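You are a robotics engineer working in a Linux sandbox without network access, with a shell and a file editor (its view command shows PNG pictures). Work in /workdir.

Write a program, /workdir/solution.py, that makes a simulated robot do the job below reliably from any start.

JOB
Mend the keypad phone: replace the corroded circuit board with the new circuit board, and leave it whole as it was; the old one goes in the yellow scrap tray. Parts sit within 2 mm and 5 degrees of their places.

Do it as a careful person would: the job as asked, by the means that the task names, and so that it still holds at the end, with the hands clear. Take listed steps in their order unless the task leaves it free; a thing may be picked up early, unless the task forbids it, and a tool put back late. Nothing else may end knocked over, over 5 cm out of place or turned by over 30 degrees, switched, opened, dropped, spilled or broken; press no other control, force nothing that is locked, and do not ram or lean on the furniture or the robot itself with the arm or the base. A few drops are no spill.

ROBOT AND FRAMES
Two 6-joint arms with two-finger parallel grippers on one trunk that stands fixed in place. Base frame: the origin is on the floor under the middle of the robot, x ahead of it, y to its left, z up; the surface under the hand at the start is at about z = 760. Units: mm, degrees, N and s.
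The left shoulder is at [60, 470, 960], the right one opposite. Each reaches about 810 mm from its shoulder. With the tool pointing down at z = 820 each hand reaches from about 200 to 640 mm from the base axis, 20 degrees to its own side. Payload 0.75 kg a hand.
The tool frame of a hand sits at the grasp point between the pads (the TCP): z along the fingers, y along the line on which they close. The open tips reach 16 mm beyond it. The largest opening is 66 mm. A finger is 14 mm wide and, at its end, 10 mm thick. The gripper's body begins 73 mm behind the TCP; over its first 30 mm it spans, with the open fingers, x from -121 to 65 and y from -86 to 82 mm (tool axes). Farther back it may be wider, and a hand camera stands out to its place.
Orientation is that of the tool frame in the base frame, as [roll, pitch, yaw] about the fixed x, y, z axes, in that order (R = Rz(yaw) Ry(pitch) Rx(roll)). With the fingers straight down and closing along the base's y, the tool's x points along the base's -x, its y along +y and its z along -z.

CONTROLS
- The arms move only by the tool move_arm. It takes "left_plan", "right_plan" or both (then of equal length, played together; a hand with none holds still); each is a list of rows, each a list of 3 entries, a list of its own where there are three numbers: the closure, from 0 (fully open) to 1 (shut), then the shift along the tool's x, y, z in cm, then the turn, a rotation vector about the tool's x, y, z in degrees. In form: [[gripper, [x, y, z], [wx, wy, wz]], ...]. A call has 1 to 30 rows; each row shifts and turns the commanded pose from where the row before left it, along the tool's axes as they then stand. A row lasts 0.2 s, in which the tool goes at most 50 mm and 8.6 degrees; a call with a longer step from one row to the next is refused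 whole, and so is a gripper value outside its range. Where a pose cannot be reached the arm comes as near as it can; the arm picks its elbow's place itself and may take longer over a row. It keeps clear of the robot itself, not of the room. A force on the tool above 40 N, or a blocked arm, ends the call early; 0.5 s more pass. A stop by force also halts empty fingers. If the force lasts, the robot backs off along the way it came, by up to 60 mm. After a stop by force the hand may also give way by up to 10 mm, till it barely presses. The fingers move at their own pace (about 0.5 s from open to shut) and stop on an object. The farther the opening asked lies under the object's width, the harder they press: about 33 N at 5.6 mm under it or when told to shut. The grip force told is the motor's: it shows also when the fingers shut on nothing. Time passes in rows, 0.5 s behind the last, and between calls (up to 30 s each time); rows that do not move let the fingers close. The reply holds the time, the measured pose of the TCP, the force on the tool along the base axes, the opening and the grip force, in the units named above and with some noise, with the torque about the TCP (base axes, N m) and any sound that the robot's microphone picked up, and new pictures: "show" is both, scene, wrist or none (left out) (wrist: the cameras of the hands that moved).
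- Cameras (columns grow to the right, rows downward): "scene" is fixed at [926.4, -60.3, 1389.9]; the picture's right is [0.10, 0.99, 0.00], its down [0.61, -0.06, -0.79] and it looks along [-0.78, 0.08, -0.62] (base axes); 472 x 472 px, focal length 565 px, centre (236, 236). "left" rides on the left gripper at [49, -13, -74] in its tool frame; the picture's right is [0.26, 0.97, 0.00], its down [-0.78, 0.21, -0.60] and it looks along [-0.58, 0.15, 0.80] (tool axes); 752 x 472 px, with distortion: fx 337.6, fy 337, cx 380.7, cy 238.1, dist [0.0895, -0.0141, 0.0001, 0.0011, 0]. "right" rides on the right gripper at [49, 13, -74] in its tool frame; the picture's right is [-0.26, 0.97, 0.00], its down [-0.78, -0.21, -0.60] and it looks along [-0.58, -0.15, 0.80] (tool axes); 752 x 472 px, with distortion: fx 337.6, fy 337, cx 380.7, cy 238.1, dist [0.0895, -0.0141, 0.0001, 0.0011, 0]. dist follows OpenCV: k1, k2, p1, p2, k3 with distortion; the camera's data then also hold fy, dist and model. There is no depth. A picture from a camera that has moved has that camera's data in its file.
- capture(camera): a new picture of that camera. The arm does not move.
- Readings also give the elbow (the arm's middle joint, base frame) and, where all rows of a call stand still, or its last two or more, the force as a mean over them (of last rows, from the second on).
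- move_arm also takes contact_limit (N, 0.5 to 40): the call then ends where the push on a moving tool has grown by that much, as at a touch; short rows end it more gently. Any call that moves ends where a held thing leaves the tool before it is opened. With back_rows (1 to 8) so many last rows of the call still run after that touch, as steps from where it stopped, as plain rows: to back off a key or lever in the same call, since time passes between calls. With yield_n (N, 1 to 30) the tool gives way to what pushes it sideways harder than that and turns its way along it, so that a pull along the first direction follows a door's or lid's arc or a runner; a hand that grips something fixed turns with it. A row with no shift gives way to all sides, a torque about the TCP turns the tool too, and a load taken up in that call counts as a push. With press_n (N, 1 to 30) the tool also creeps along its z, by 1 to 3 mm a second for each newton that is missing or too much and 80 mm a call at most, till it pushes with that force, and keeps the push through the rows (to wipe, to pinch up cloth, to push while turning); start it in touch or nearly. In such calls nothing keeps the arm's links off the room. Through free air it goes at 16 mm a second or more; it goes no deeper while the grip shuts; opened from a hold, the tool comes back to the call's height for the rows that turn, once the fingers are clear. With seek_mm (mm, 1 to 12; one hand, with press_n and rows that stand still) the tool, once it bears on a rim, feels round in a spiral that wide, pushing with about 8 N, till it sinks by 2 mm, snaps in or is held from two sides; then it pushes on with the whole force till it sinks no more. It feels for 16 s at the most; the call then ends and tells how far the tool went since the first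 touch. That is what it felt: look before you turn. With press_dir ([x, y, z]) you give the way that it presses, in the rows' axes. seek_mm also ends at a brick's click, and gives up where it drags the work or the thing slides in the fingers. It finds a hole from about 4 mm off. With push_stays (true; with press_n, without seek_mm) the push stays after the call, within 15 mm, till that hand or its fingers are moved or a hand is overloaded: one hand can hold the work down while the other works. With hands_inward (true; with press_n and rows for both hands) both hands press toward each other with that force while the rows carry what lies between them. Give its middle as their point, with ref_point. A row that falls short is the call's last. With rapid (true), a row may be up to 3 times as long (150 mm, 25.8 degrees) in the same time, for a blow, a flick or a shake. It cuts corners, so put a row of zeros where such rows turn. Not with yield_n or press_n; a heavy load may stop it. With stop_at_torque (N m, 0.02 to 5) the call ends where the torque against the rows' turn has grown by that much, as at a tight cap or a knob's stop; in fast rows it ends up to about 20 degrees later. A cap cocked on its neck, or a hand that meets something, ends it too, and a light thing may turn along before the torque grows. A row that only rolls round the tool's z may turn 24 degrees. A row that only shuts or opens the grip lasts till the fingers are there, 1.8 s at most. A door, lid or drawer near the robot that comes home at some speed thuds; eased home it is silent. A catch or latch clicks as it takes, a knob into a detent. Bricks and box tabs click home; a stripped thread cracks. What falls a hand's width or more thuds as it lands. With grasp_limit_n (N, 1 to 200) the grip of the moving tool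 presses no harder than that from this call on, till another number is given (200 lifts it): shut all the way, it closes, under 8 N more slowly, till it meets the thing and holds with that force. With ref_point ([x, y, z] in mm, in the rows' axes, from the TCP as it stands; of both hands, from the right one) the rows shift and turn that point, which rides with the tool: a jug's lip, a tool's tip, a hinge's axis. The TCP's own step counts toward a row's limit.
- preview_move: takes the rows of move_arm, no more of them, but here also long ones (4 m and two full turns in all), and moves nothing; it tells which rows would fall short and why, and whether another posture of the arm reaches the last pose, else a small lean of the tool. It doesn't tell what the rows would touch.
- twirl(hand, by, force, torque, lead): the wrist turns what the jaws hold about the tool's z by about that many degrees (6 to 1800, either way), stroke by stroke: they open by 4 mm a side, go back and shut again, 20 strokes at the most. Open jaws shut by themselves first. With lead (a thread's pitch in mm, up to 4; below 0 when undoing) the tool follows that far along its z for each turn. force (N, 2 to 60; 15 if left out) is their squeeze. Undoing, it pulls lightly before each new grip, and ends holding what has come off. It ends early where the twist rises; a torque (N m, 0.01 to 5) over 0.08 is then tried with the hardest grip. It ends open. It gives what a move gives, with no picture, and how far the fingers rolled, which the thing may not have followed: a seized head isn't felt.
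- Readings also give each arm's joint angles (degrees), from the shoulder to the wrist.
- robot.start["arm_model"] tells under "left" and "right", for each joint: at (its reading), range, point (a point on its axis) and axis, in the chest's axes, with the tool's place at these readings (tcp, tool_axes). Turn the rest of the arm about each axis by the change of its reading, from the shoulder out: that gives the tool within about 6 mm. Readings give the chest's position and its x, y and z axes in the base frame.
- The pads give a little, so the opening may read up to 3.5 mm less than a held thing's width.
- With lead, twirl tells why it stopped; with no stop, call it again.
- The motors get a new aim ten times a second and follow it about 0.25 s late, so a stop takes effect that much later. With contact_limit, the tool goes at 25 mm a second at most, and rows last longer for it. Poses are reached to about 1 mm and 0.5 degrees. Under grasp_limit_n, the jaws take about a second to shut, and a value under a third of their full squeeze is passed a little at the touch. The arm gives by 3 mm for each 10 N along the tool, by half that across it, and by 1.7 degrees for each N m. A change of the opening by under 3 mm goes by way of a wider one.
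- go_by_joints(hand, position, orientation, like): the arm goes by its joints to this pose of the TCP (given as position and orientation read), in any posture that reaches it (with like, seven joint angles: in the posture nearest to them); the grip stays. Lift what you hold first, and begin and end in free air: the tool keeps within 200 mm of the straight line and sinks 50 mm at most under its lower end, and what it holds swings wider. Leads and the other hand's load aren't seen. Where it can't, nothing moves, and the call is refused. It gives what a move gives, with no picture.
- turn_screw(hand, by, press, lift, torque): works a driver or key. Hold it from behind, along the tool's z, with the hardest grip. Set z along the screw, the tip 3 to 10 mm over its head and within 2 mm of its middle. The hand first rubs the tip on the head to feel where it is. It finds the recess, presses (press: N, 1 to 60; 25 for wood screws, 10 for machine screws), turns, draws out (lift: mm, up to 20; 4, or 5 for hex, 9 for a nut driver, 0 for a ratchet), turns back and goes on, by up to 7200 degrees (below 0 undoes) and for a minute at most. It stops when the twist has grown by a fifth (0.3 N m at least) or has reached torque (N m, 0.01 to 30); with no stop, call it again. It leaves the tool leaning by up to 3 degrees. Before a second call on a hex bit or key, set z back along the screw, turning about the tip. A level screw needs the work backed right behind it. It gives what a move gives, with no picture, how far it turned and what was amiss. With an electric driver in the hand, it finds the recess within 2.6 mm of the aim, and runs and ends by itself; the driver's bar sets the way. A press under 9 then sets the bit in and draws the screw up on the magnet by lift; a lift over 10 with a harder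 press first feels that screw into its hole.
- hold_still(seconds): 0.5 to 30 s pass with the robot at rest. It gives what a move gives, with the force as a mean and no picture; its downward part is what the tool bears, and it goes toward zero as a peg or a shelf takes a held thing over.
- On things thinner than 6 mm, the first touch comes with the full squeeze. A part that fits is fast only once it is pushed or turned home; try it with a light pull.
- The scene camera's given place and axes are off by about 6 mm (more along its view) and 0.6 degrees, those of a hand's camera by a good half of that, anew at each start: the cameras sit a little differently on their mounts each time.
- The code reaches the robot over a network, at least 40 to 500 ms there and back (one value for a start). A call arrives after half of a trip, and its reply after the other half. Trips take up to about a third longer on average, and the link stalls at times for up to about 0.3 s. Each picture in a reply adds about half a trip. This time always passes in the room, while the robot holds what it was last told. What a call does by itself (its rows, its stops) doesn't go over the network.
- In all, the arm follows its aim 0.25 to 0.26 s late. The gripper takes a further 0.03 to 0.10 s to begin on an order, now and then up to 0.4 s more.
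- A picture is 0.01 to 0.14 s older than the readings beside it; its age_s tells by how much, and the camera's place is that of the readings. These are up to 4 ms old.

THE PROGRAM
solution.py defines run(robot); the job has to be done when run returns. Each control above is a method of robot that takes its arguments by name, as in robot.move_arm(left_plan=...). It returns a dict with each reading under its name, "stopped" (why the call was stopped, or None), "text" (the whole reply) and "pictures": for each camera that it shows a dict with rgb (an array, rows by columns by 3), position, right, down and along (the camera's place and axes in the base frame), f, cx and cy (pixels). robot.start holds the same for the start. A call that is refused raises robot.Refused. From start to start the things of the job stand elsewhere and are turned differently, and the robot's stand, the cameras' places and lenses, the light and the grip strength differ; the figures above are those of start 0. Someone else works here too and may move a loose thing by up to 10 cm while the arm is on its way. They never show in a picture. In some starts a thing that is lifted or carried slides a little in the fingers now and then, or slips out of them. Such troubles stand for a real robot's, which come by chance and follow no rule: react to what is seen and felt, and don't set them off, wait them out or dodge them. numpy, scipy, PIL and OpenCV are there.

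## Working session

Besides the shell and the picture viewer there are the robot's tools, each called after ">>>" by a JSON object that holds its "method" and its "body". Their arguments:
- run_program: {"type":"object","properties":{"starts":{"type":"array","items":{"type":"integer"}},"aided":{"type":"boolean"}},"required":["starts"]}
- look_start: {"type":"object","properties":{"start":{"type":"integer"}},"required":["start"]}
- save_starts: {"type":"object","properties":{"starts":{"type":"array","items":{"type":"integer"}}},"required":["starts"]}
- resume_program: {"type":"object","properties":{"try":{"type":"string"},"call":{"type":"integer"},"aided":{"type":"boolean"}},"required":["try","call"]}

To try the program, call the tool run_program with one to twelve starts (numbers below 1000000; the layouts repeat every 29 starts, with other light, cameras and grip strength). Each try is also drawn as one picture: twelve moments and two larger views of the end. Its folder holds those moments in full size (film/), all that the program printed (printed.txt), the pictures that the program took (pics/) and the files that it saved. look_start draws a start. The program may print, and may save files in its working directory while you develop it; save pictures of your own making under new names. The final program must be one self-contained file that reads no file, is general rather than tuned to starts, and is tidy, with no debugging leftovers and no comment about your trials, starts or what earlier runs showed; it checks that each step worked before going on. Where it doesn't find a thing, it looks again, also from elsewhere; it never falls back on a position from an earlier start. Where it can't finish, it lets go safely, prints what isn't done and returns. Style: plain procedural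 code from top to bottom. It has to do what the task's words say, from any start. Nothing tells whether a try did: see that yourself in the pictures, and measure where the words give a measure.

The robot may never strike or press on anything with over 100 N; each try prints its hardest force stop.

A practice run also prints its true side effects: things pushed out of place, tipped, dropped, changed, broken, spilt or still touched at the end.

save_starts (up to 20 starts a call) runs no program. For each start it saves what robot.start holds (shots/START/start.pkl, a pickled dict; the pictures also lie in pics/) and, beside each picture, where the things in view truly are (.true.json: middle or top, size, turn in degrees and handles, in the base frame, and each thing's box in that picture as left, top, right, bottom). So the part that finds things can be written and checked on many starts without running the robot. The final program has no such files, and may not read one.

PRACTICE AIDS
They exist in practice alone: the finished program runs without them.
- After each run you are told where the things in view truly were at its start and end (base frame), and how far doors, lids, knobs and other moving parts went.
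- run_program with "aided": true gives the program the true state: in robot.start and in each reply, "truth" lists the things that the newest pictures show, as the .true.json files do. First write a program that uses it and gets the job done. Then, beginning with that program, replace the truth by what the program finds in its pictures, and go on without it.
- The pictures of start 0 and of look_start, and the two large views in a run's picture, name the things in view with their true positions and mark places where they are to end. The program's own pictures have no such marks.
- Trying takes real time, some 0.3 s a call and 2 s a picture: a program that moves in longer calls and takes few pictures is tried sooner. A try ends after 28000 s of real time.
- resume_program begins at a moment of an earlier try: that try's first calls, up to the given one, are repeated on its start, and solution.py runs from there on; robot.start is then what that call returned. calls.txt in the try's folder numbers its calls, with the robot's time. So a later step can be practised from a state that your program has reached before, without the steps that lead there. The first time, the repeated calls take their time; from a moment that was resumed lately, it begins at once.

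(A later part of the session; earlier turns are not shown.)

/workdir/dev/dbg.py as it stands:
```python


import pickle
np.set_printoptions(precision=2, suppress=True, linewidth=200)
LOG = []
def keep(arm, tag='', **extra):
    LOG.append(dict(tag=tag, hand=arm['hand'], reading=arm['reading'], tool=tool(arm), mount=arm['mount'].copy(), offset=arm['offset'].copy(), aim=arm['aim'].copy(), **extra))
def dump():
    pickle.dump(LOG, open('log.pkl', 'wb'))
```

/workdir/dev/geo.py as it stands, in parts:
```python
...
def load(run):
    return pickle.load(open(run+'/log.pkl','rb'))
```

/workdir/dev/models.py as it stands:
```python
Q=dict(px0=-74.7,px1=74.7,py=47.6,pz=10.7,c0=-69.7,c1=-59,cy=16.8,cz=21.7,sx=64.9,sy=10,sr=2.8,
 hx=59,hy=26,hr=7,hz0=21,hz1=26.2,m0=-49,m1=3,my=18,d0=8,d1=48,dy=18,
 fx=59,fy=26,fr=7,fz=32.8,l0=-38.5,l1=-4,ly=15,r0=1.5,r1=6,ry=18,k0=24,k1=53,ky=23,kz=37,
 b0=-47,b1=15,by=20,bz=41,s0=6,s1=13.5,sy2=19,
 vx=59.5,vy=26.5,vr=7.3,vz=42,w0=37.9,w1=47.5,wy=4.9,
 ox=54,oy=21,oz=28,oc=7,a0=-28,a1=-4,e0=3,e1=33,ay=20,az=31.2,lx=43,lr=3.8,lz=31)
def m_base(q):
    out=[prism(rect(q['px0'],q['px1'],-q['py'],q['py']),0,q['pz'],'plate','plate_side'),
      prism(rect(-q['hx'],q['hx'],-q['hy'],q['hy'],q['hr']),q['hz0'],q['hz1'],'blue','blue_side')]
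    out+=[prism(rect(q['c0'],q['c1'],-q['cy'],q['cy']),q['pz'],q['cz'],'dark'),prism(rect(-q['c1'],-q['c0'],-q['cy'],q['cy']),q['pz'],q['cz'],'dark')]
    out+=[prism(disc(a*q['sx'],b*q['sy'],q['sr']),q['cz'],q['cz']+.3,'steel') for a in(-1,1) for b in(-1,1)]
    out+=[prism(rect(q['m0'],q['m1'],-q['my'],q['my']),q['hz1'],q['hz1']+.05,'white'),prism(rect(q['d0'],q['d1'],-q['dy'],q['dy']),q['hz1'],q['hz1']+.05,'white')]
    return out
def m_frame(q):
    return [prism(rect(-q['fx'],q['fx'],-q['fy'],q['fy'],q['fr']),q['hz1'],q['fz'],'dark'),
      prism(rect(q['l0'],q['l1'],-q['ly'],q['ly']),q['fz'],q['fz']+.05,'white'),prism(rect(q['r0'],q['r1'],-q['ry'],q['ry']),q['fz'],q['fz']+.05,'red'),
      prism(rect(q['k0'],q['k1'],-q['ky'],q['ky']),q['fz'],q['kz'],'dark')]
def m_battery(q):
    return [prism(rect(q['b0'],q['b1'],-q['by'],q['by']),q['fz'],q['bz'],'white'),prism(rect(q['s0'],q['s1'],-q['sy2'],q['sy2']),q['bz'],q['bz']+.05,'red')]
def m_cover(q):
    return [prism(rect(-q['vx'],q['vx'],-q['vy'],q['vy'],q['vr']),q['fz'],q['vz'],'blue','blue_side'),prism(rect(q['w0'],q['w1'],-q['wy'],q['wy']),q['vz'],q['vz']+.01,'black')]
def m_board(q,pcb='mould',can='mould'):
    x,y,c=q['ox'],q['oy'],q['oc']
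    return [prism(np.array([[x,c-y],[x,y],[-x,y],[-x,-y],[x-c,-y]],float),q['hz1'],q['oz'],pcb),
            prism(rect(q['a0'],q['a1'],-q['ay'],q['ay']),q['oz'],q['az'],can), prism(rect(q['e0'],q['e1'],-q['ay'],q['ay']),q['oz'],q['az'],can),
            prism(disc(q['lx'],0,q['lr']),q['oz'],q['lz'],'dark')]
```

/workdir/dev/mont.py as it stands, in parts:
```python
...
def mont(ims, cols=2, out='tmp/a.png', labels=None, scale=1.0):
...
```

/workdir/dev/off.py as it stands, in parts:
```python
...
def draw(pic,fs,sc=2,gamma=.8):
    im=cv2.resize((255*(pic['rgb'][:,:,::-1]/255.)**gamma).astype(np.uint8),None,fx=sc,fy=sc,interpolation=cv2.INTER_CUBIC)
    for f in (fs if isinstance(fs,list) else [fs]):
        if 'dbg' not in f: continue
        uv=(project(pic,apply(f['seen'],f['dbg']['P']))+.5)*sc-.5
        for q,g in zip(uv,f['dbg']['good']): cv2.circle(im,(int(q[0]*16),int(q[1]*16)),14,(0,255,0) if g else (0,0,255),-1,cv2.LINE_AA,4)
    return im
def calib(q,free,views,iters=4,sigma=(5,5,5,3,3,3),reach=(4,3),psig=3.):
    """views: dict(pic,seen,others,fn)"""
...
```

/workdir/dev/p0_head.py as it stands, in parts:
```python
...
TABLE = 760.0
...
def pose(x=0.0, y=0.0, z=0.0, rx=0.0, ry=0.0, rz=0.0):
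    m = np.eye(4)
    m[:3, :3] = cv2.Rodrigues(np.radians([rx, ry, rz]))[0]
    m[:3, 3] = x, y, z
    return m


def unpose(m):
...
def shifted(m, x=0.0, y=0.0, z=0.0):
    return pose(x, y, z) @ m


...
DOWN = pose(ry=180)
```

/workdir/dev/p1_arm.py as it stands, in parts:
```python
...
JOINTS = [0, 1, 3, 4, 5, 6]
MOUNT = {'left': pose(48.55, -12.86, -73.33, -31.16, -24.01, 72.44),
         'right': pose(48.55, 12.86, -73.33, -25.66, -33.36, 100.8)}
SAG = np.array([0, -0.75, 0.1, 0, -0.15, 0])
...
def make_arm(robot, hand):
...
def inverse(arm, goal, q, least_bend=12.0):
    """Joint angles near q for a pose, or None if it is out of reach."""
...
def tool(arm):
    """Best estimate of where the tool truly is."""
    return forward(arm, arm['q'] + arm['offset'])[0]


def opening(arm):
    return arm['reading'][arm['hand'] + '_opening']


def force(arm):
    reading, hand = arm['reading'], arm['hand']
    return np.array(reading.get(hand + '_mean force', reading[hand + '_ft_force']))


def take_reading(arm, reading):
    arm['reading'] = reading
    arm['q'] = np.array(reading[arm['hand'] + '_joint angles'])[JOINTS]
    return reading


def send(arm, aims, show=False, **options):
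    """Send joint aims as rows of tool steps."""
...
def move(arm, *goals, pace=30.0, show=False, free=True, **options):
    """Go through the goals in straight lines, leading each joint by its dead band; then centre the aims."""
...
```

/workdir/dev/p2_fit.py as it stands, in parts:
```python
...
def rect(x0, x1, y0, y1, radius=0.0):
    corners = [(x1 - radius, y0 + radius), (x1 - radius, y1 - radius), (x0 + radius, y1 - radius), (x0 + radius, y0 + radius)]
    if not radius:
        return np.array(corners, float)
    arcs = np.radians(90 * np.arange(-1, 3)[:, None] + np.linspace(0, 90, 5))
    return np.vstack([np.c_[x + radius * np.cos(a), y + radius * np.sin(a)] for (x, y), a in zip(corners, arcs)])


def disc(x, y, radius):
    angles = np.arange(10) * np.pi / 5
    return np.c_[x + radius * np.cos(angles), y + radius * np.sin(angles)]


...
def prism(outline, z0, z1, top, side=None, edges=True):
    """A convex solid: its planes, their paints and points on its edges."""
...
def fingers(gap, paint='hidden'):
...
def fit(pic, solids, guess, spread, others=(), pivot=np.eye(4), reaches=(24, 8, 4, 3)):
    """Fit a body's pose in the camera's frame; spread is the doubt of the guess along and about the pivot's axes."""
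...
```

View /workdir/tmp/a.png

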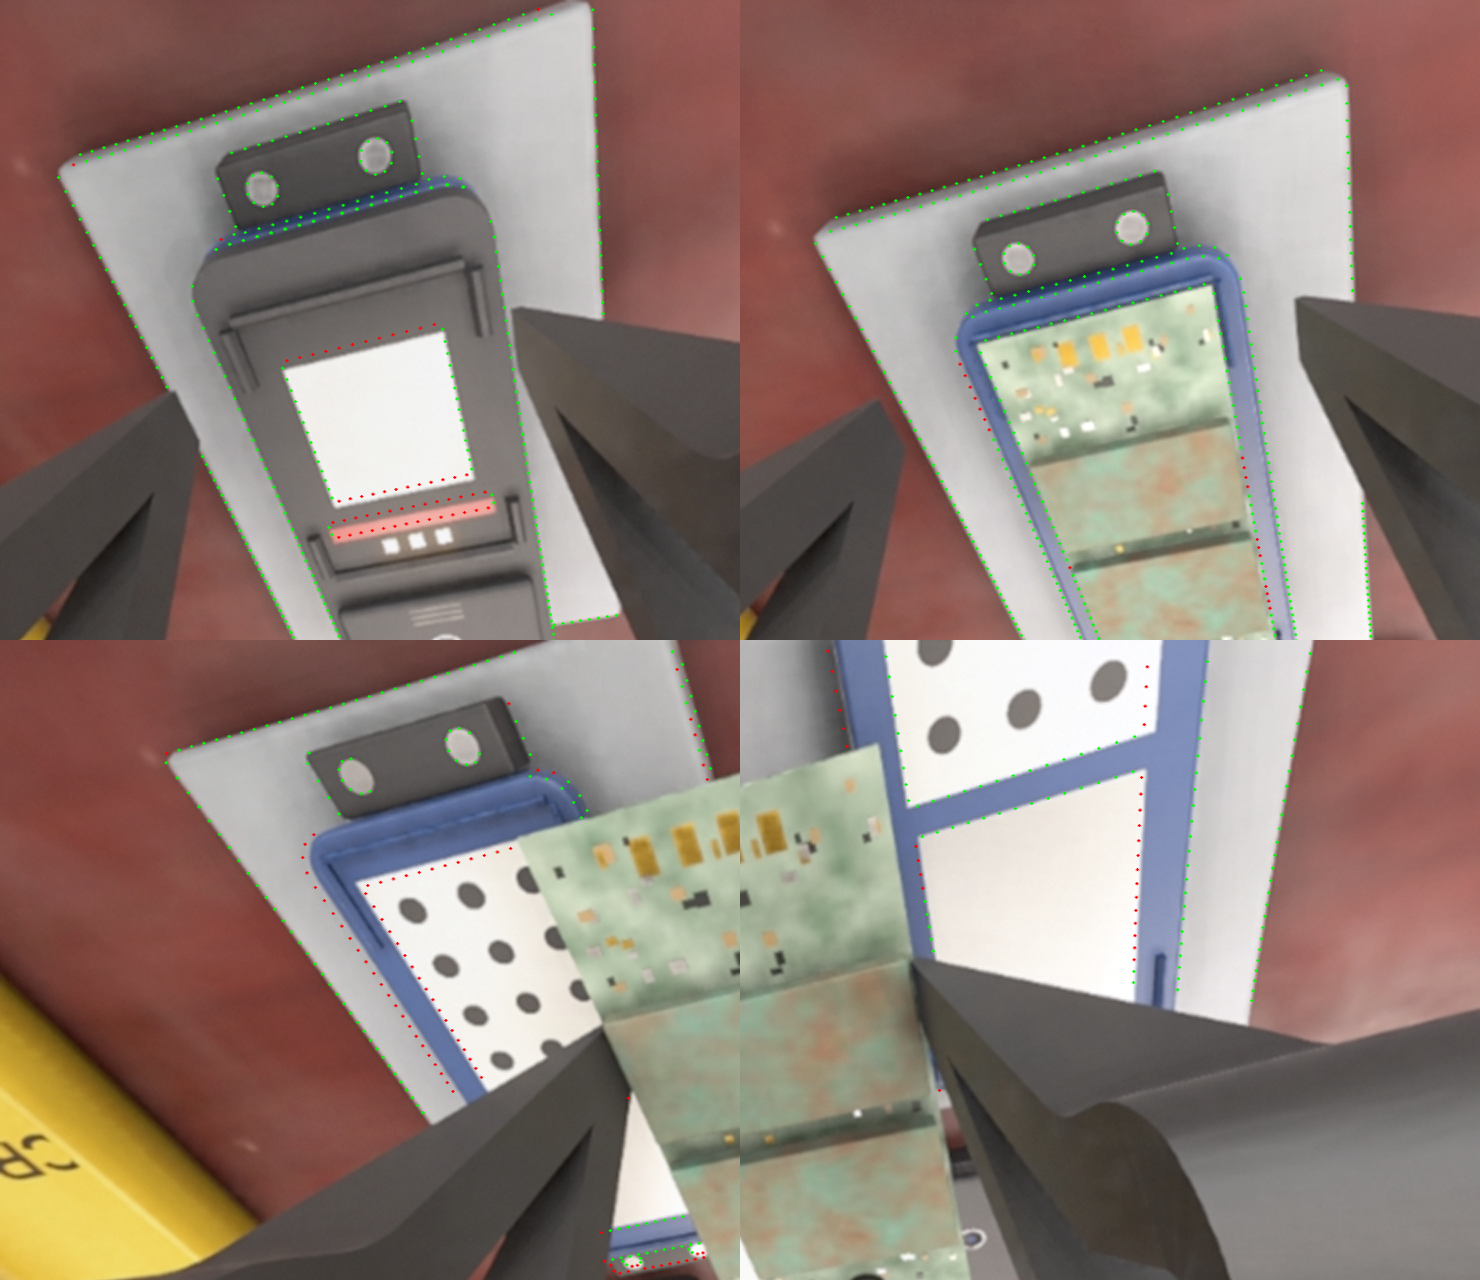

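```bash
cd /workdir; cat dev/geo.py dev/mont.py; ls runs; cat shots/0/pics/000_scene.true.json | head -c 5000
```

```text
import pickle, numpy as np, cv2, sys
from scipy.spatial.transform import Rotation as Rot
from scipy.optimize import least_squares
sys.path.insert(0,'/workdir/dev')
from mont import mont
np.set_printoptions(precision=2,suppress=True,linewidth=160)
def T(R=np.eye(3),p=(0,0,0)):
    M=np.eye(4); M[:3,:3]=R; M[:3,3]=p; return M
inv=np.linalg.inv
def ap(M,P): return np.asarray(P,float)@M[:3,:3].T+M[:3,3]
def ex(v): return T(Rot.from_rotvec(v[3:6],degrees=True).as_matrix(),v[:3])
def lg(M): return np.r_[M[:3,3],Rot.from_matrix(M[:3,:3]).as_rotvec(degrees=True)]
def campose(p):
    return T(Rot.from_matrix(np.c_[p['right'],p['down'],p['along']]).as_matrix(),p['position'])
def toolpose(r,h):
    return T(Rot.from_euler('xyz',r[h+'_orientation'],degrees=True).as_matrix(),r[h+'_position'])
def proj(p,P):
    x=P[...,0]/P[...,2]; y=P[...,1]/P[...,2]
    k1,k2,p1,p2,k3=p.get('dist',[0]*5)
    r2=x*x+y*y; k=1+r2*(k1+r2*(k2+r2*k3))
    return np.stack([p['f']*(x*k+2*p1*x*y+p2*(r2+2*x*x))+p['cx']-.5,p.get('fy',p['f'])*(y*k+p1*(r2+2*y*y)+2*p2*x*y)+p['cy']-.5],-1)
def rays(p,uv):
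    K=np.array([[p['f'],0,p['cx']-.5],[0,p.get('fy',p['f']),p['cy']-.5],[0,0,1]])
    n=cv2.undistortPoints(np.asarray(uv,float).reshape(-1,1,2),K,np.array(p.get('dist',[0]*5),float)).reshape(-1,2)
    return np.c_[n,np.ones(len(n))]
def onplane(p,C,uv,z):
    d=rays(p,uv)@C[:3,:3].T
    return C[:3,3]+d*((z-C[2,3])/d[:,2])[:,None]
def ortho(p,C,z,x0,x1,y0,y1,s=6,grid=True,gamma=1):
    xs=np.arange(x0,x1,1/s); ys=np.arange(y1,y0,-1/s)
    X,Y=np.meshgrid(xs,ys)
    uv=proj(p,ap(inv(C),np.stack([X,Y,np.full_like(X,z)],-1))).astype(np.float32)
    im=cv2.remap(np.ascontiguousarray(p['rgb'][:,:,::-1]),uv[...,0],uv[...,1],cv2.INTER_CUBIC)
    im=(255*(im/255.)**gamma).astype(np.uint8)
    if grid:
        o=im.copy()
        for x in range(int(np.ceil(x0/10))*10,int(x1)+1,10):
            cv2.line(o,(int((x-x0)*s),0),(int((x-x0)*s),im.shape[0]),(0,255,255),1); cv2.putText(im,str(x),(int((x-x0)*s)+2,im.shape[0]-4),0,.4,(0,255,255),1)
        for y in range(int(np.ceil(y0/10))*10,int(y1)+1,10):
            cv2.line(o,(0,int((y1-y)*s)),(im.shape[1],int((y1-y)*s)),(0,255,255),1); cv2.putText(im,str(y),(2,int((y1-y)*s)-2),0,.4,(0,255,255),1)
        im=cv2.addWeighted(im,.75,o,.25,0)
    return im
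def load(run):
    return pickle.load(open(run+'/log.pkl','rb'))
import sys, cv2, numpy as np
def mont(ims, cols=2, out='tmp/a.png', labels=None, scale=1.0):
    ims=[cv2.resize(i,None,fx=scale,fy=scale,interpolation=cv2.INTER_CUBIC if scale>1 else cv2.INTER_AREA) if scale!=1 else i.copy() for i in ims]
    h=max(i.shape[0] for i in ims); w=max(i.shape[1] for i in ims)
    rows=(len(ims)+cols-1)//cols
    g=np.zeros((rows*h,cols*w,3),np.uint8)
    for k,i in enumerate(ims):
        if i.ndim==2: i=cv2.cvtColor(i,cv2.COLOR_GRAY2BGR)
        if labels: cv2.putText(i,str(labels[k]),(4,16),0,0.5,(0,255,255),1,cv2.LINE_AA)
        g[k//cols*h:k//cols*h+i.shape[0],k%cols*w:k%cols*w+i.shape[1]]=i
    cv2.imwrite(out,g)
if __name__=='__main__':
    cols=int(sys.argv[1]); sc=float(sys.argv[2]); fs=sys.argv[3:]
    mont([cv2.imread(f) for f in fs],cols,labels=[f.split('/')[-1] for f in fs],scale=sc)
002_start1
004_start0
005_start0
006_start0
007_start0
007_start11
008_start0
008_start11
008_start3
009_start0
010_start0
011_start0
012_start0
013_start0
014_start0
014_start5
015_start0
{"time_s": 0.0, "things": [{"name": "new circuit board", "centre": [463.0, 187.0, 765.0], "size": [42.0, 108.0, 5.0], "yaw": 151.0, "tilt": 3, "foot_top_z": [760.0, 770.0], "box": [336, 362, 421, 410]}, {"name": "inner frame", "centre": [350.0, -50.0, 792.0], "size": [52.0, 118.0, 11.0], "yaw": -90.0, "tilt": 0, "foot_top_z": [786.0, 797.0], "box": [180, 338, 218, 359]}, {"name": "blue back cover", "centre": [350.0, -50.0, 798.0], "size": [53.0, 119.0, 9.0], "yaw": -90.0, "tilt": 0, "foot_top_z": [793.0, 802.0], "box": [177, 289, 219, 355]}, {"name": "yellow scrap tray", "top": [350.0, -215.0, 764.0], "size": [76.0, 140.0], "yaw": -90.0}, {"name": "board rest", "centre": [431.0, 101.0, 765.0], "size":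 [64.0, 120.0, 11.0], "yaw": -63.0, "tilt": 0, "foot_top_z": [760.0, 771.0], "box": [267, 334, 357, 413]}, {"name": "keypad phone holder", "centre": [350.0, -50.0, 774.0], "size": [96.0, 150.0, 28.0], "yaw": -90.0, "tilt": 0, "foot_top_z": [760.0, 788.0], "box": [164, 295, 236, 381]}, {"name": "yellow scrap tray", "centre": [350.0, -215.0, 771.0], "size": [85.0, 150.0, 22.0], "yaw": -90.0, "tilt": 0, "foot_top_z": [760.0, 782.0], "box": [44, 299, 116, 391]}, {"name": "spare battery", "centre": [565.0, -110.0, 763.0], "size": [50.0, 75.0, 6.0], "yaw": -90.0, "tilt": 0, "foot_top_z": [760.0, 765.0], "box": [136, 447, 179, 472]}, {"name": "charging plug", "centre": [423.0, -380.0, 763.0], "size": [11.0, 6.0, 24.0], "yaw": -90.0, "tilt": 90, "foot_top_z": [760.0, 766.0]}, {"name": "spare battery", "centre": [565.0, -175.0, 763.0], "size": [50.0, 75.0, 6.0], "yaw": -90.0, "tilt": 0, "foot_top_z": [760.0, 765.0], "box": [81, 453, 125, 472]}, {"name": "spare battery", "centre": [565.0, -240.0, 763.0], "size": [50.0, 75.0, 6.0], "yaw": -90.0, "tilt": 0, "foot_top_z": [760.0, 765.0], "box": [25, 458, 70, 472]}, {"name": "phone with a flat battery", "centre": [550.0, -310.0, 764.0], "size": [72.0, 9.0, 152.0], "yaw": 90.0, "tilt": 90, "foot_top_z": [760.0, 768.0], "box": [0, 424, 26, 472]}]}
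```

```bash
cd /workdir; cat > tmp/q2.py <<'EOF'
exec(open('dev/off.py').read()); exec(open('dev/models.py').read())
views=pickle.load(open('tmp/views.pkl','rb'))
f_all=lambda q:m_base(q)+m_frame(q)+m_cover(q); f_bat=lambda q:m_base(q)+m_frame(q)+m_battery(q); f_fr=lambda q:m_base(q)+m_frame(q); f_old=lambda q:m_base(q)+m_board(q)
fns=[f_all]*3+[f_bat]*3+[f_fr]*7+[f_old]*7+[m_base]*4
for v,f in zip(views,fns): v['fn']=f
Q.update(l0=-37,l1=-2.5,r0=3,r1=7.5,my=19,dy=19,m0=-50)
free=[k for k in Q if k not in ('px0','px1','pz','hr','fr','vr','oc','sr','lr')]
import time; t=time.time()
q,fs=calib(Q,free,views,5,reach=(6,4,3))
print(time.time()-t)
pickle.dump(q,open('tmp/Q.pkl','wb'))
for v in views: v.pop('fn')
pickle.dump(views,open('tmp/views2.pkl','wb'))
mont([draw(views[k]['pic'],fs[k],2)[0:640,x:x+740] for k,x in ((4,400),(16,400),(20,0),(22,700))],2)
EOF
python3 tmp/q2.py
```

```text
py=47.61(0.03), c0=-69.81(0.05), c1=-59.08(0.08), cy=16.73(0.04), cz=22.23(0.09), sx=64.90(0.04), sy=9.96(0.03), hx=58.75(0.04), hy=25.71(0.03), hz0=20.16(0.26), hz1=25.03(0.08), m0=-49.82(0.09), m1=4.82(0.45), my=19.22(0.05), d0=9.67(0.45), d1=47.63(0.26), dy=18.16(0.06), fx=59.25(0.06), fy=25.64(0.03), fz=34.18(0.09), l0=-37.40(0.07), l1=-3.41(0.08), ly=14.97(0.03), r0=2.35(0.08), r1=6.53(0.08), ry=17.94(0.07), k0=24.00(3.00), k1=54.15(1.01), ky=22.95(0.31), kz=37.68(0.81), b0=-47.40(0.07), b1=14.15(0.24), by=19.81(0.06), bz=41.46(0.26), s0=5.31(0.21), s1=13.01(0.24), sy2=19.06(0.20), vx=59.54(0.21), vy=26.39(0.08), vz=42.16(0.26), w0=37.73(0.24), w1=47.29(0.25), wy=4.98(0.09), ox=53.72(0.05), oy=20.95(0.03), oz=27.42(0.10), a0=-28.05(3.00), a1=-4.06(3.00), e0=3.00(3.00), e1=33.01(3.00), ay=20.21(0.17), az=29.74(0.46), lx=42.53(0.13), lz=30.48(0.21)
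share [1.   0.99 1.   1.   0.99 0.98 0.97 1.   0.99 0.99 1.   0.99 0.96 0.98 0.95 0.94 0.95 0.98 0.91 0.89 0.86 0.95 0.99 0.91] rms [0.14 0.16 0.18 0.26 0.33 0.38 0.34 0.22 0.23 0.26 0.21 0.24 0.28 0.26 0.27 0.32 0.39 0.47 0.27 0.32 0.31 0.32 0.22 0.36]
92.8774962425232
```

View /workdir/tmp/a.png

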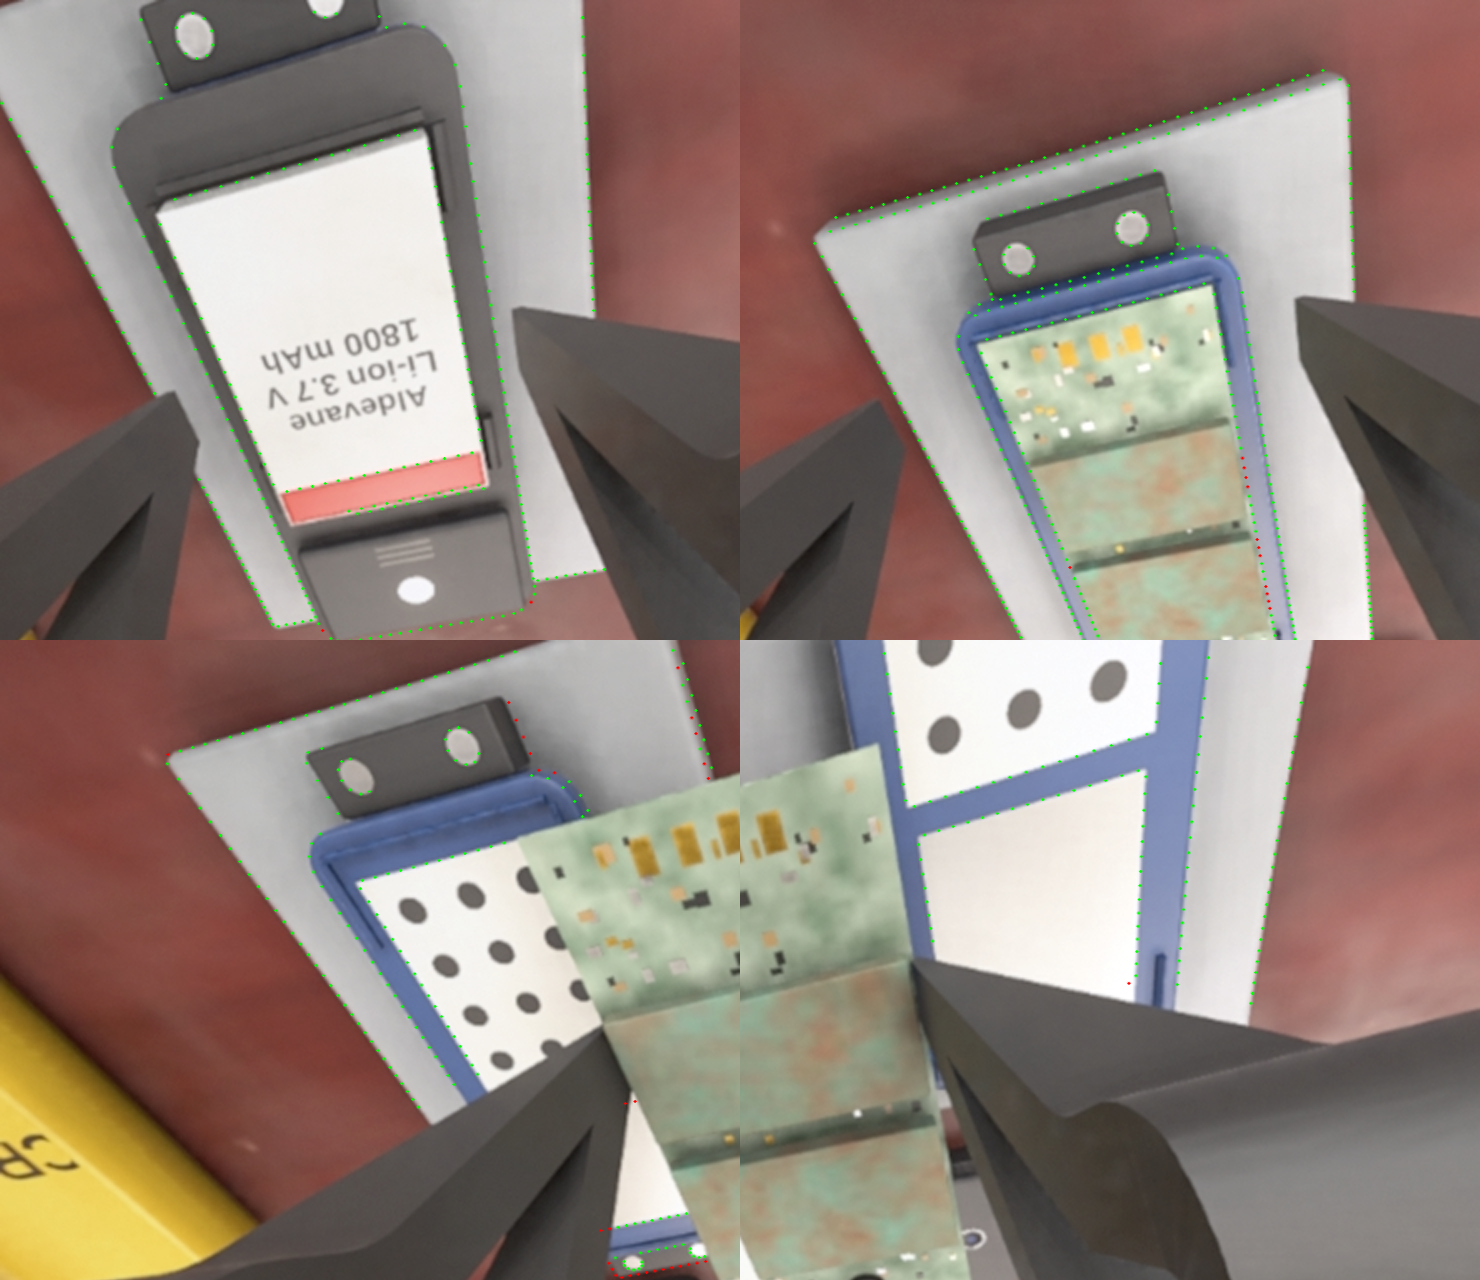

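```bash
cd /workdir; cat runs/015_start0/calls.txt | tail -8; cat > dev/p3_models.py <<'EOF'


# ---------------------------------------------------------------- the things (x along them, z up from their foot)

def board_solids(paint, shield):
    outline = np.array([[53.8, -14], [53.8, 20.95], [-53.8, 20.95], [-53.8, -20.95], [46.8, -20.95]])
    return [prism(outline, 0, 1.5, paint), prism(disc(42.6, 0, 3.8), 1.5, 4.5, 'dark'),
            prism(rect(-28, -4, -20.2, 20.2), 1.5, 4, shield), prism(rect(3, 33, -20.2, 20.2), 1.5, 4, shield)]


HOLDER = ([prism(rect(-74.7, 74.7, -47.6, 47.6), 0, 10.7, 'plate', 'plate_side'),
           prism(rect(-58.75, 58.75, -25.7, 25.7, 7), 20.2, 25.05, 'blue', 'blue_side'),
           prism(rect(-49.8, 4.8, -19.2, 19.2), 25.05, 25.1, 'white'), prism(rect(9.7, 47.6, -18.2, 18.2), 25.05, 25.1, 'white')]
          + [prism(rect(x - 5.35, x + 5.35, -16.7, 16.7), 10.7, 22.2, 'dark') for x in (-64.45, 64.45)]
          + [prism(disc(x, y, 2.8), 22.2, 22.5, 'steel') for x in (-64.9, 64.9) for y in (-10, 10)])
PARTS = {
    'cover': dict(size=(119, 53, 8), seat=pose(0, 0, 34), grasp=(-15, 2.5),
                  solids=[prism(rect(-59.5, 59.5, -26.4, 26.4, 7.3), 0, 8.1, 'blue', 'blue_side'),
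                          prism(rect(37.7, 47.3, -5, 5), 8.1, 8.15, 'black')]),
    'battery': dict(size=(62, 40, 7.5), seat=pose(-16.6, 0, 34), grasp=(0, 2.0),
                    solids=[prism(rect(-30.8, 30.8, -19.8, 19.8), 0, 7.45, 'white'), prism(rect(21.9, 29.6, -19, 19), 7.45, 7.5, 'red')]),
    'frame': dict(size=(118, 52, 11), seat=pose(0, 0, 26), grasp=(-15, 2.5),
                  solids=[prism(rect(-59.2, 59.2, -25.65, 25.65, 7), 0, 8.15, 'dark'), prism(rect(24, 54, -23, 23), 8.15, 11.5, 'dark'),
                          prism(rect(-37.4, -3.4, -15, 15), 8.15, 8.2, 'white'), prism(rect(2.35, 6.5, -18, 18), 8.15, 8.2, 'red')]),
    'old board': dict(size=(108, 42, 5), seat=pose(0, 0, 26), grasp=(-16, 0.0), solids=board_solids('mould', 'mould')),
    'new board': dict(size=(108, 42, 5), seat=pose(0, 0, 26), grasp=(-16, 0.0), solids=board_solids('green', 'white'))}
EOF
cat > dev/x2.py <<'EOF'

TIP = 17.9
def calibrate(arm):
    pic = arm['reading']['pictures'][arm['hand']]
    m = MOUNT[arm['hand']]
    best = max((fit(pic, fingers(opening(arm), 'dark'), inv(m @ pose(z=d)), [2.5, 2.5, 4, .3, .3, .3], pivot=m, reaches=(30, 10, 4, 3)) for d in (-8, 0, 8)), key=lambda f: f['count'])
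    arm['mount'] = inv(best['seen'])
    print('mount', unpose(inv(m) @ arm['mount']), best['share'])

def grip(arm, value, rows=2, show=False, **options):
    arm['grip'] = value
    return send(arm, [arm['aim'].copy()] * rows, show, **options)

T0 = [0]
def note(arm, tag, ref=None, part=None, extra=''):
    t = tool(arm)
    r = arm['reading']
    u = unpose(inv(ref) @ (t @ inv(DOWN) if part is None else part))
    print('%-7s' % tag, '%.1f' % (r['time'] - T0[0]), u.round(1), 'F', force(arm).round(0), 'o', opening(arm), r['stopped'] or '', [l for l in r['text'].split('\n') if 'heard' in l.lower()] or '', extra)
    T0[0] = r['time']
    keep(arm, tag, held=arm.get('held'))

def see(arm, anchor, bodies, name, wide=False):
    """bodies: [(solids, pose in anchor)]; arm['held'] part pose in the tool frame"""
    pic = arm['reading']['pictures'][arm['hand']]
    hand = [(fingers(opening(arm)), inv(arm['mount']))]
    t = tool(arm); cam = t @ arm['mount']
    seen = inv(cam) @ anchor
    part = inv(arm['mount']) @ arm['held']
    solids = PARTS[name]['solids']
    reaches = (24, 8, 4, 3) if wide else (8, 4, 3)
    g = fit(pic, solids, part, (2, 2, 2, 2, 2, 2), hand + [(bodies, seen)], reaches=reaches)
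    f = fit(pic, bodies, seen, (5, 5, 5, 3, 3, 3) if wide else (2, 2, 2, 1, 1, 1), hand + [(solids, g['seen'])], pivot=inv(anchor) @ t, reaches=reaches)
    true = anchor @ inv(arm['mount'] @ f['seen'])
    arm['offset'] = inverse(arm, true, arm['q'] + arm['offset'], 3) - arm['q']
    arm['held'] = arm['mount'] @ g['seen']
    return '%.2f %d %.2f %d' % (f['share'], f['count'], g['share'], g['count'])
EOF
cat > dev/e8.py <<'EOF'

def run(robot):
    arm = make_arm(robot, 'right')
    arm['mount'] = MOUNT['right'] @ pose(2.88, 0.17, -2.87, 0.06, 0.18, 0.11)
    arm['offset'] = np.array([-0.06, -0.07, 0.37, -0.04, -0.32, 1.89])
    arm['aim'] = arm['q'] + SAG
    arm['grip'] = 1.0
    holder = pose(350, -50, TABLE)
    name = 'old board'; seat = holder @ PARTS[name]['seat']
    arm['held'] = inv(pose(-20, 0, 17.6) @ DOWN)
    def step(tag, wide=False):
        s = see(arm, holder, HOLDER, name, wide); note(arm, tag, seat, tool(arm) @ arm['held'], s)
        return unpose(inv(seat) @ tool(arm) @ arm['held'])
    try:
        move(arm, shifted(seat, z=15) @ inv(arm['held']), show=True); step('first', True)
        for dx, dy, da in [(0, 0, 0), (1.2, 0, 0), (0, 1.2, 0), (-2, 0, 0), (0, -2, 0)]:
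            print('--- trial', dx, dy, da)
            for k in range(4):
                move(arm, seat @ pose(dx, dy, 5, rz=da) @ inv(arm['held']), pace=8, show=True); e = step('hover')
                if np.abs(e[:2] - [dx, dy]).max() < .5: break
            move(arm, seat @ pose(dx, dy, -2, rz=da) @ inv(arm['held']), pace=2, free=False, show=True); step('down')
            grip(arm, 1 - 48 / 66, 3, show=True); step('open')
            grip(arm, 1.0, 3, show=True); step('shut')
            move(arm, shifted(tool(arm), z=8), pace=4, show=True); step('up')
    finally:
        dump()
EOF
cat > dev/mk.sh <<'EOF'
cd /workdir/dev; cat p0_head.py p1_arm.py p2_fit.py p3_models.py dbg.py x2.py "$@" > ../solution.py
EOF
sh dev/mk.sh e8.py
```

```text
80 208.4 s move_arm
81 210.8 s move_arm
82 213.1 s move_arm
83 215.3 s move_arm
84 218.0 s move_arm
85 220.5 s move_arm
86 223.1 s move_arm
87 225.6 s move_arm
```

>>> {"method": "resume_program", "body": {"try": "runs/015_start0", "call": 87, "aided": true}}

```text
start 0: the program ran to its end; ended at 308 s after 35 calls; force stops 0; side effects: none; picture: runs/016_start0/film.png
truly, at the start (base frame, mm): new circuit board middle [463.0, 187.0, 765.0], turned 151.0 degrees; inner frame middle [350.0, -50.0, 792.0], turned -90.0 degrees; blue back cover middle [350.0, -50.0, 798.0], turned -90.0 degrees; yellow scrap tray top [350.0, -215.0, 764.0], turned -90.0 degrees; board rest middle [431.0, 101.0, 765.0], turned -63.0 degrees; keypad phone holder middle [350.0, -50.0, 774.0], turned -90.0 degrees; yellow scrap tray middle [350.0, -215.0, 771.0], turned -90.0 degrees; spare battery middle [565.0, -110.0, 763.0], turned -90.0 degrees; charging plug middle [423.0, -380.0, 763.0], turned -90.0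 degrees; spare battery middle [565.0, -175.0, 763.0], turned -90.0 degrees; spare battery middle [565.0, -240.0, 763.0], turned -90.0 degrees; phone with a flat battery middle [550.0, -310.0, 764.0], turned 90.0 degrees
truly, at the end (base frame, mm): new circuit board middle [463.0, 187.0, 765.0], turned 151.0 degrees; keypad phone battery middle [475.0, -228.0, 764.0], turned -90.0 degrees; inner frame middle [473.0, -111.0, 765.0], turned 0.0 degrees; blue back cover middle [324.0, -313.0, 765.0], turned -90.0 degrees; corroded circuit board middle [348.0, -52.0, 790.0], turned -87.0 degrees; yellow scrap tray top [350.0, -215.0, 764.0], turned -90.0 degrees; keypad phone holder middle [350.0, -50.0, 774.0], turned -90.0 degrees; yellow scrap tray middle [350.0, -215.0, 771.0], turned -90.0 degrees; board rest middle [431.0, 101.0, 765.0], turned -63.0 degrees; spare battery middle [565.0, -110.0, 763.0], turned -90.0 degrees; spare battery middle [565.0, -175.0, 763.0], turned -90.0 degrees; spare battery middle [565.0, -240.0, 763.0], turned -90.0 degrees; phone with a flat battery middle [550.0, -310.0, 764.0], turned 90.0 degrees; charging plug middle [423.0, -380.0, 763.0], turned -90.0 degrees; charging cable middle [391.0, -463.0, 763.0]; rubber band middle [734.0, 144.0, 761.0]
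47.6   0.88 221 0.95 121
shut    2.3 [-0.4 -0.1  0.2  0.5  0.4  0.1] F [-0. -0.  0.] o 39.0   0.86 192 0.96 105
up      2.4 [-1.5 -1.6  5.9  0.4  0.7  0.1] F [ 2.  2. -1.] o 39.0   0.90 147 0.86 88
--- trial 1.2 0 0
hover   2.4 [ 0.7 -2.2  4.1 -0.1 -0.6  0. ] F [ 0.  2. -1.] o 39.0   0.89 133 0.80 85
hover   2.2 [ 0.1 -0.2  5.7 -0.1  0.6  0.1] F [-2. -2. -1.] o 39.0   0.90 160 0.94 104
hover   2.2 [1.6 0.5 4.3 0.3 0.2 0.1] F [ 1.  1. -0.] o 39.0   0.91 153 0.98 97
hover   2.2 [ 2.  -1.   4.4  0.1 -0.3  0.2] F [ 2.  2. -1.] o 39.0   0.98 128 0.95 83
down    2.8 [ 3.3  1.1  2.9 -0.1 -0.2 -0.1] F [-2. -4. -0.] o 39.0   0.91 144 0.96 105
open    2.2 [ 3.2  0.6  1.2  0.5 -0.8  0.8] F [-0. -0. -0.] o 47.9   0.92 173 0.95 126
shut    2.3 [ 4.9  0.4  2.2 -0.5 -1.2  0.1] F [-1. -3.  0.] o 39.1   0.97 154 0.98 108
up      2.6 [ 4.2  0.5  9.2 -0.9 -1.4 -0.1] F [ 1.  2. -1.] o 39.1   0.99 137 0.97 98
--- trial 0 1.2 0
hover   2.2 [ 0.4  2.3  5.8 -0.1 -0.1 -0.1] F [ 2.  2. -0.] o 39.1   0.98 173 0.98 105
hover   2.3 [-1.   0.3  2.9  0.1  0.3 -0.1] F [ 2.  2. -0.] o 39.1   0.92 206 0.97 106
hover   2.2 [-0.3  0.   4.9 -0.2  0.4 -0.2] F [-1. -1. -1.] o 39.1   0.91 173 0.97 104
hover   2.2 [-0.9  0.7  4.1  0.2 -0.2  0. ] F [-2. -1. -1.] o 39.1   0.90 200 0.96 104
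down    2.9 [ 2.3  3.   2.9  0.4  0.3 -0. ] F [-2. -3. -0.] o 39.1   0.89 166 1.00 105
open    2.3 [ 2.3  3.1  2.3  2.8 -0.4  0. ] F [-1. -1.  0.] o 47.7   0.93 198 0.98 127
shut    2.2 [ 2.6  3.3  3.2  3.6  0.2 -0.2] F [-1. -2.  0.] o 39.0   0.91 167 0.97 109
up      2.7 [ 3.4  4.7 12.   3.7  0.  -0.6] F [ 1.  2. -0.] o 39.0   0.97 151 0.89 105
--- trial -2 0 0
hover   2.4 [-2.4 -0.5  5.   0.  -0.7  0.5] F [-1. -3. -0.] o 39.0   0.91 170 0.94 92
down    2.8 [-2.   1.6  2.3  0.   0.4  0.1] F [-1. -1.  0.] o 39.0   0.89 196 0.92 108
open    2.3 [-2.2  0.4  1.3  0.7  1.4 -0.6] F [ 0.  0. -0.] o 47.8   0.89 236 0.94 126
shut    2.3 [-2.6  2.2  1.8  0.6  0.5  2.4] F [1. 2. 0.] o 0.0   0.88 135 0.40 23
up      2.7 [-3.3 -0.2  8.1  1.  -0.1  2.9] F [ 1.  2. -0.] o 0.0   0.98 145 0.68 30
--- trial 0 -2 0
hover   2.4 [ 0.  -2.1  3.9  0.8 -0.6  1.7] F [-1. -2. -0.] o 0.0   0.97 142 0.42 21
down    2.9 [-2.3 -2.1  0.5 -1.3  0.7  2.4] F [-3. -1. -0.] o 0.0   0.98 122 0.78 39
open    2.3 [-2.3 -2.   1.  -0.7  1.   2.6] F [-1. -1. -0.] o 47.6   0.90 185 0.78 90
shut    2.2 [-2.5 -1.7  1.3 -1.3  2.3  2.6] F [-1. -2. -0.] o 0.0   0.98 120 0.90 44
up      2.7 [-2.9 -0.7  7.8 -1.3  2.2  2.8] F [2. 3. 0.] o 0.0   0.98 120 0.65 31
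```

```bash
cd /workdir; head -12 runs/016_start0/printed.txt; cat > tmp/q3.py <<'EOF'
exec(open('dev/off.py').read())
L=load('runs/016_start0')
for l in L:
    r=l['reading']; q=np.array(r['right_joint angles'])[JOINTS]
    print('%-6s'%l['tag'],q,'aim-q-SAG',l['aim']-q-SAG,'off',l['offset'])
print(L[3]['reading']['text'])
EOF
python3 tmp/q3.py
```

```text
first   225.5 [-4.  -2.  17.6 -0.6 -0.5 -0.2] F [ 1.  1. -1.] o 40.8   0.97 150 0.84 93
--- trial 0 0 0
hover   2.6 [ 0.7 -2.4  7.4 -0.  -0.1 -0.2] F [-2. -2. -0.] o 40.8   0.98 122 0.88 99
hover   2.2 [ 0.4 -0.7  7.8  0.1  0.1 -0. ] F [-1. -1. -1.] o 40.8   0.98 128 0.88 97
hover   2.2 [ 2.  -0.6  8.   0.1 -0.2  0. ] F [-0.  0. -1.] o 40.8   0.98 122 0.98 90
hover   2.3 [ 0.8 -0.3  7.2  0.2  0.3 -0.2] F [ 0.  1. -0.] o 40.8   0.98 137 0.97 86
down    3.1 [-0.6 -1.   1.6  0.6  0.1 -0.1] F [-2. -2.  0.] o 40.8   0.90 196 0.93 93
open    2.1 [-0.3  0.   0.1  0.5  0.3 -0. ] F [0. 0. 0.] o 47.6   0.88 221 0.95 121
shut    2.3 [-0.4 -0.1  0.2  0.5  0.4  0.1] F [-0. -0.  0.] o 39.0   0.86 192 0.96 105
up      2.4 [-1.5 -1.6  5.9  0.4  0.7  0.1] F [ 2.  2. -1.] o 39.0   0.90 147 0.86 88
--- trial 1.2 0 0
hover   2.4 [ 0.7 -2.2  4.1 -0.1 -0.6  0. ] F [ 0.  2. -1.] o 39.0   0.89 133 0.80 85
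first  [57.4 37.8 79.8 -0.1 62.3 55.5] aim-q-SAG [-0.06  0.25 -0.32  0.06  0.13 -0.09] off [ 0.22 -0.14  0.24 -0.45  0.39  2.71]
hover  [56.6 39.  79.7  0.7 61.  54.1] aim-q-SAG [ 0.15  0.33 -0.25  0.   -0.12  0.16] off [ 0.17 -0.2   0.31 -0.28  0.34  2.69]
hover  [56.6 39.1 79.3  1.  61.2 53.8] aim-q-SAG [ 0.11  0.32 -0.09 -0.12 -0.11  0.17] off [ 0.16 -0.17  0.38 -0.25  0.29  2.69]
hover  [56.6 39.1 79.3  0.7 60.9 54. ] aim-q-SAG [ 0.11  0.26 -0.06  0.07  0.04  0.03] off [ 0.15 -0.17  0.38 -0.3   0.32  2.62]
hover  [56.6 39.1 79.5  1.  60.7 54. ] aim-q-SAG [ 0.13  0.22 -0.11 -0.13  0.03  0.09] off [ 0.17 -0.12  0.33 -0.31  0.34  2.68]
down   [56.8 39.5 80.2  0.6 59.6 54.5] aim-q-SAG [ 0.06  0.49 -0.37 -0.03 -0.12 -0.2 ] off [ 0.21 -0.23  0.37 -0.38  0.26  2.71]
open   [56.9 39.5 80.2  0.4 59.4 54.6] aim-q-SAG [-0.04  0.49 -0.37  0.17  0.08 -0.3 ] off [ 0.1  -0.23  0.36 -0.26  0.26  2.61]
shut   [56.9 39.5 80.2  0.5 59.4 54.6] aim-q-SAG [-0.04  0.49 -0.37  0.07  0.08 -0.3 ] off [ 0.12 -0.2   0.29 -0.32  0.32  2.64]
up     [56.9 38.9 80.   0.5 60.5 54.6] aim-q-SAG [ 0.   -0.13 -0.04 -0.   -0.04  0.  ] off [ 0.13 -0.15  0.35 -0.35  0.31  2.71]
hover  [57.  39.2 79.8 -0.5 60.5 55.2] aim-q-SAG [ 0.06  0.2  -0.47  0.05  0.18  0.11] off [ 0.18 -0.17  0.26 -0.28  0.46  2.71]
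hover  [56.9 39.5 78.8  0.3 61.6 54.8] aim-q-SAG [-0.05  0.09 -0.05 -0.07 -0.14 -0.06] off [ 0.16 -0.07  0.18 -0.31  0.49  2.61]
hover  [57.  39.5 79.2 -0.3 60.5 55. ] aim-q-SAG [-0.01 -0.04 -0.07  0.08  0.32  0.14] off [ 0.13 -0.14  0.31 -0.21  0.37  2.67]
hover  [57.  39.5 79.2 -0.6 60.8 55.2] aim-q-SAG [ 0.11 -0.06  0.03 -0.06 -0.09  0.14] off [ 0.17 -0.16  0.31 -0.32  0.39  2.64]
down   [57.  40.1 78.5 -0.5 60.9 55.3] aim-q-SAG [ 0.06  0.23  0.51  0.1  -0.55  0.02] off [ 0.09 -0.22  0.33 -0.18  0.32  2.57]
open   [57.  40.1 78.5 -0.3 60.8 55.3] aim-q-SAG [ 0.06  0.23  0.51 -0.1  -0.45  0.02] off [ 0.09 -0.22  0.31 -0.21  0.26  2.58]
shut   [56.9 40.1 78.5 -0.4 61.  55.1] aim-q-SAG [ 0.16  0.23  0.51  0.   -0.65  0.22] off [ 0.1  -0.24  0.37 -0.24  0.3   2.39]
up     [57.  39.5 78.  -0.5 62.3 55.2] aim-q-SAG [-0.07 -0.12  0.15  0.07 -0.18 -0.08] off [ 0.13 -0.17  0.3  -0.28  0.41  2.5 ]
hover  [56.8 39.5 78.7  1.3 61.3 54.3] aim-q-SAG [-0.06  0.04 -0.01  0.06  0.19 -0.29] off [ 0.14 -0.23  0.41 -0.29  0.29  2.44]
hover  [56.7 39.4 79.5  1.5 60.7 54.1] aim-q-SAG [ 0.01 -0.07 -0.19 -0.04  0.13 -0.06] off [ 0.16 -0.21  0.41 -0.34  0.25  2.48]
hover  [56.7 39.4 79.1  1.3 61.4 54.1] aim-q-SAG [ 0.07 -0.   -0.03 -0.13 -0.22  0.11] off [ 0.14 -0.2   0.32 -0.24  0.33  2.49]
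hover  [56.9 39.4 79.3  1.1 60.9 54.3] aim-q-SAG [-0.04 -0.04 -0.05 -0.05  0.02 -0.08] off [ 0.12 -0.25  0.43 -0.34  0.25  2.48]
down   [56.8 39.9 78.5  1.1 61.  54.2] aim-q-SAG [ 0.02  0.4   0.4   0.07 -0.38 -0.01] off [ 0.06 -0.23  0.44 -0.26  0.17  2.39]
open   [56.7 39.9 78.4  1.3 60.9 54.1] aim-q-SAG [ 0.12  0.4   0.5  -0.13 -0.28  0.09] off [ 0.14 -0.19  0.42 -0.27  0.27  2.46]
shut   [56.7 39.9 78.4  1.1 61.  54.2] aim-q-SAG [ 0.12  0.4   0.5   0.07 -0.38 -0.01] off [ 0.12 -0.18  0.38 -0.19  0.3   2.43]
up     [56.7 39.3 77.8  1.1 62.2 54.2] aim-q-SAG [ 0.   -0.11  0.22 -0.01 -0.1   0.01] off [ 0.15 -0.2   0.3  -0.32  0.29  2.48]
hover  [57.8 40.6 76.5 -1.1 65.2 55.5] aim-q-SAG [-0.    0.19 -0.09 -0.02 -0.01  0.12] off [ 0.2  -0.11  0.33 -0.32  0.36  2.54]
down   [57.7 41.2 76.  -0.6 65.  55.7] aim-q-SAG [-0.16  0.45 -0.05  0.14  0.06 -0.21] off [ 0.17 -0.19  0.42 -0.28  0.23  2.4 ]
open   [57.7 41.2 76.  -0.5 65.2 55.6] aim-q-SAG [-0.16  0.45 -0.05  0.04 -0.14 -0.11] off [ 0.14 -0.21  0.43 -0.22  0.24  2.4 ]
shut   [57.9 41.1 76.1 -0.6 64.9 55.5] aim-q-SAG [-0.36  0.55 -0.15  0.14  0.16 -0.01] off [ 0.17 -0.21  0.33 -0.4   0.2   2.59]
up     [57.8 40.5 75.6 -0.7 66.1 55.5] aim-q-SAG [ 0.07 -0.1   0.14  0.08 -0.11 -0.01] off [ 0.27 -0.18  0.35 -0.38  0.31  2.64]
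hover  [57.6 41.5 74.1 -0.9 67.6 58.2] aim-q-SAG [-0.03  0.14 -0.05 -0.07 -0.15  0.04] off [ 0.15  0.02 -0.02 -0.3   0.57  2.48]
down   [57.6 42.9 72.4 -0.8 68.9 60. ] aim-q-SAG [-0.06  0.06  0.19  0.13 -0.21 -0.23] off [ 0.15  0.33 -0.44 -0.21  1.04  2.39]
open   [57.6 42.9 72.4 -0.9 68.9 60. ] aim-q-SAG [-0.06  0.06  0.19  0.23 -0.21 -0.23] off [ 0.2   0.15 -0.24 -0.34  0.74  2.57]
shut   [57.6 42.9 72.3 -0.8 69.  59.9] aim-q-SAG [-0.06  0.06  0.29  0.13 -0.31 -0.13] off [ 0.16  0.34 -0.53 -0.19  1.07  2.46]
up     [57.6 42.5 71.7 -0.9 69.9 59.9] aim-q-SAG [-0.   -0.22  0.2   0.07  0.09 -0.01] off [ 0.15  0.34 -0.55 -0.18  1.22  2.44]
time: 232.5
left_position: [278.3, 329.1, 1055.4]
left_orientation: [-178.6, 0.9, -179.6]
left_ft_force: [0.5, 0.2, -0.5]
left_wrist_torque: [0.01, 0.0, 0.03]
left_opening: 66.3
left_gripper_force: 0.1
left_joint angles: [32.1, -19.8, 0.0, 111.4, 0.6, 86.9, 32.3]
left_elbow: [23.4, 491.5, 1262.7]
right_position: [334.0, -50.5, 813.2]
right_orientation: [179.2, -0.1, -177.7]
right_ft_force: [-0.1, 0.4, -0.7]
right_wrist_torque: [0.06, -0.1, -0.03]
right_opening: 40.8
right_gripper_force: 32.8
right_joint angles: [56.6, 39.1, 0.0, 79.3, 0.7, 60.9, 54.0]
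right_elbow: [190.7, -273.2, 1158.6]
right joints allow a turn about the tool's z of: [120.0, -230.0]
chest position: [-0.8, 0.6, 959.9]
chest axes: [[1.0, 0.0, 0.0], [0.0, 1.0, 0.0], [0.0, 0.0, 1.0]]
```

```bash
cd /workdir; cat > dev/e9.py <<'EOF'

def run(robot):
    arm = make_arm(robot, 'right')
    arm['mount'] = MOUNT['right'] @ pose(2.88, 0.17, -2.87, 0.06, 0.18, 0.11)
    arm['offset'] = np.array([ 0.17,-0.2,0.31,-0.28,0.34,2.69])
    arm['aim'] = arm['q'] + SAG
    arm['grip'] = 1.0
    holder = pose(350, -50, TABLE)
    name = 'old board'; seat = holder @ PARTS[name]['seat']
    arm['held'] = inv(pose(-20, 0, 17.6) @ DOWN)
    def step(tag, wide=False):
        s = see(arm, holder, HOLDER, name, wide); note(arm, tag, seat, tool(arm) @ arm['held'], arm['q'])
    def raw(rows, **o):
        take_reading(arm, robot.move_arm(right_plan=[[1.0, [v / 10 for v in r], [0, 0, 0]] for r in rows], show='wrist', **o))
    try:
        move(arm, shifted(seat, z=15) @ inv(arm['held']), show=True); step('first', True)
        move(arm, shifted(seat, z=15) @ inv(arm['held']), show=True); step('first', True)
        for k in range(7):
            raw([(0, .02 * (-1) ** k, 0), (0, 0, 0)]); step('tiny')
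        for k in range(8):
            raw([(0, .5, 0), (0, 0, 0)]); step('y+.5')
        for k in range(6):
            raw([(0, 3, 0), (0, -3, 0), (0, 0, 0), (0, 0, 0)]); step('pulse')
    finally:
        dump()
EOF
sh dev/mk.sh e9.py
```

```text
(no output)
```

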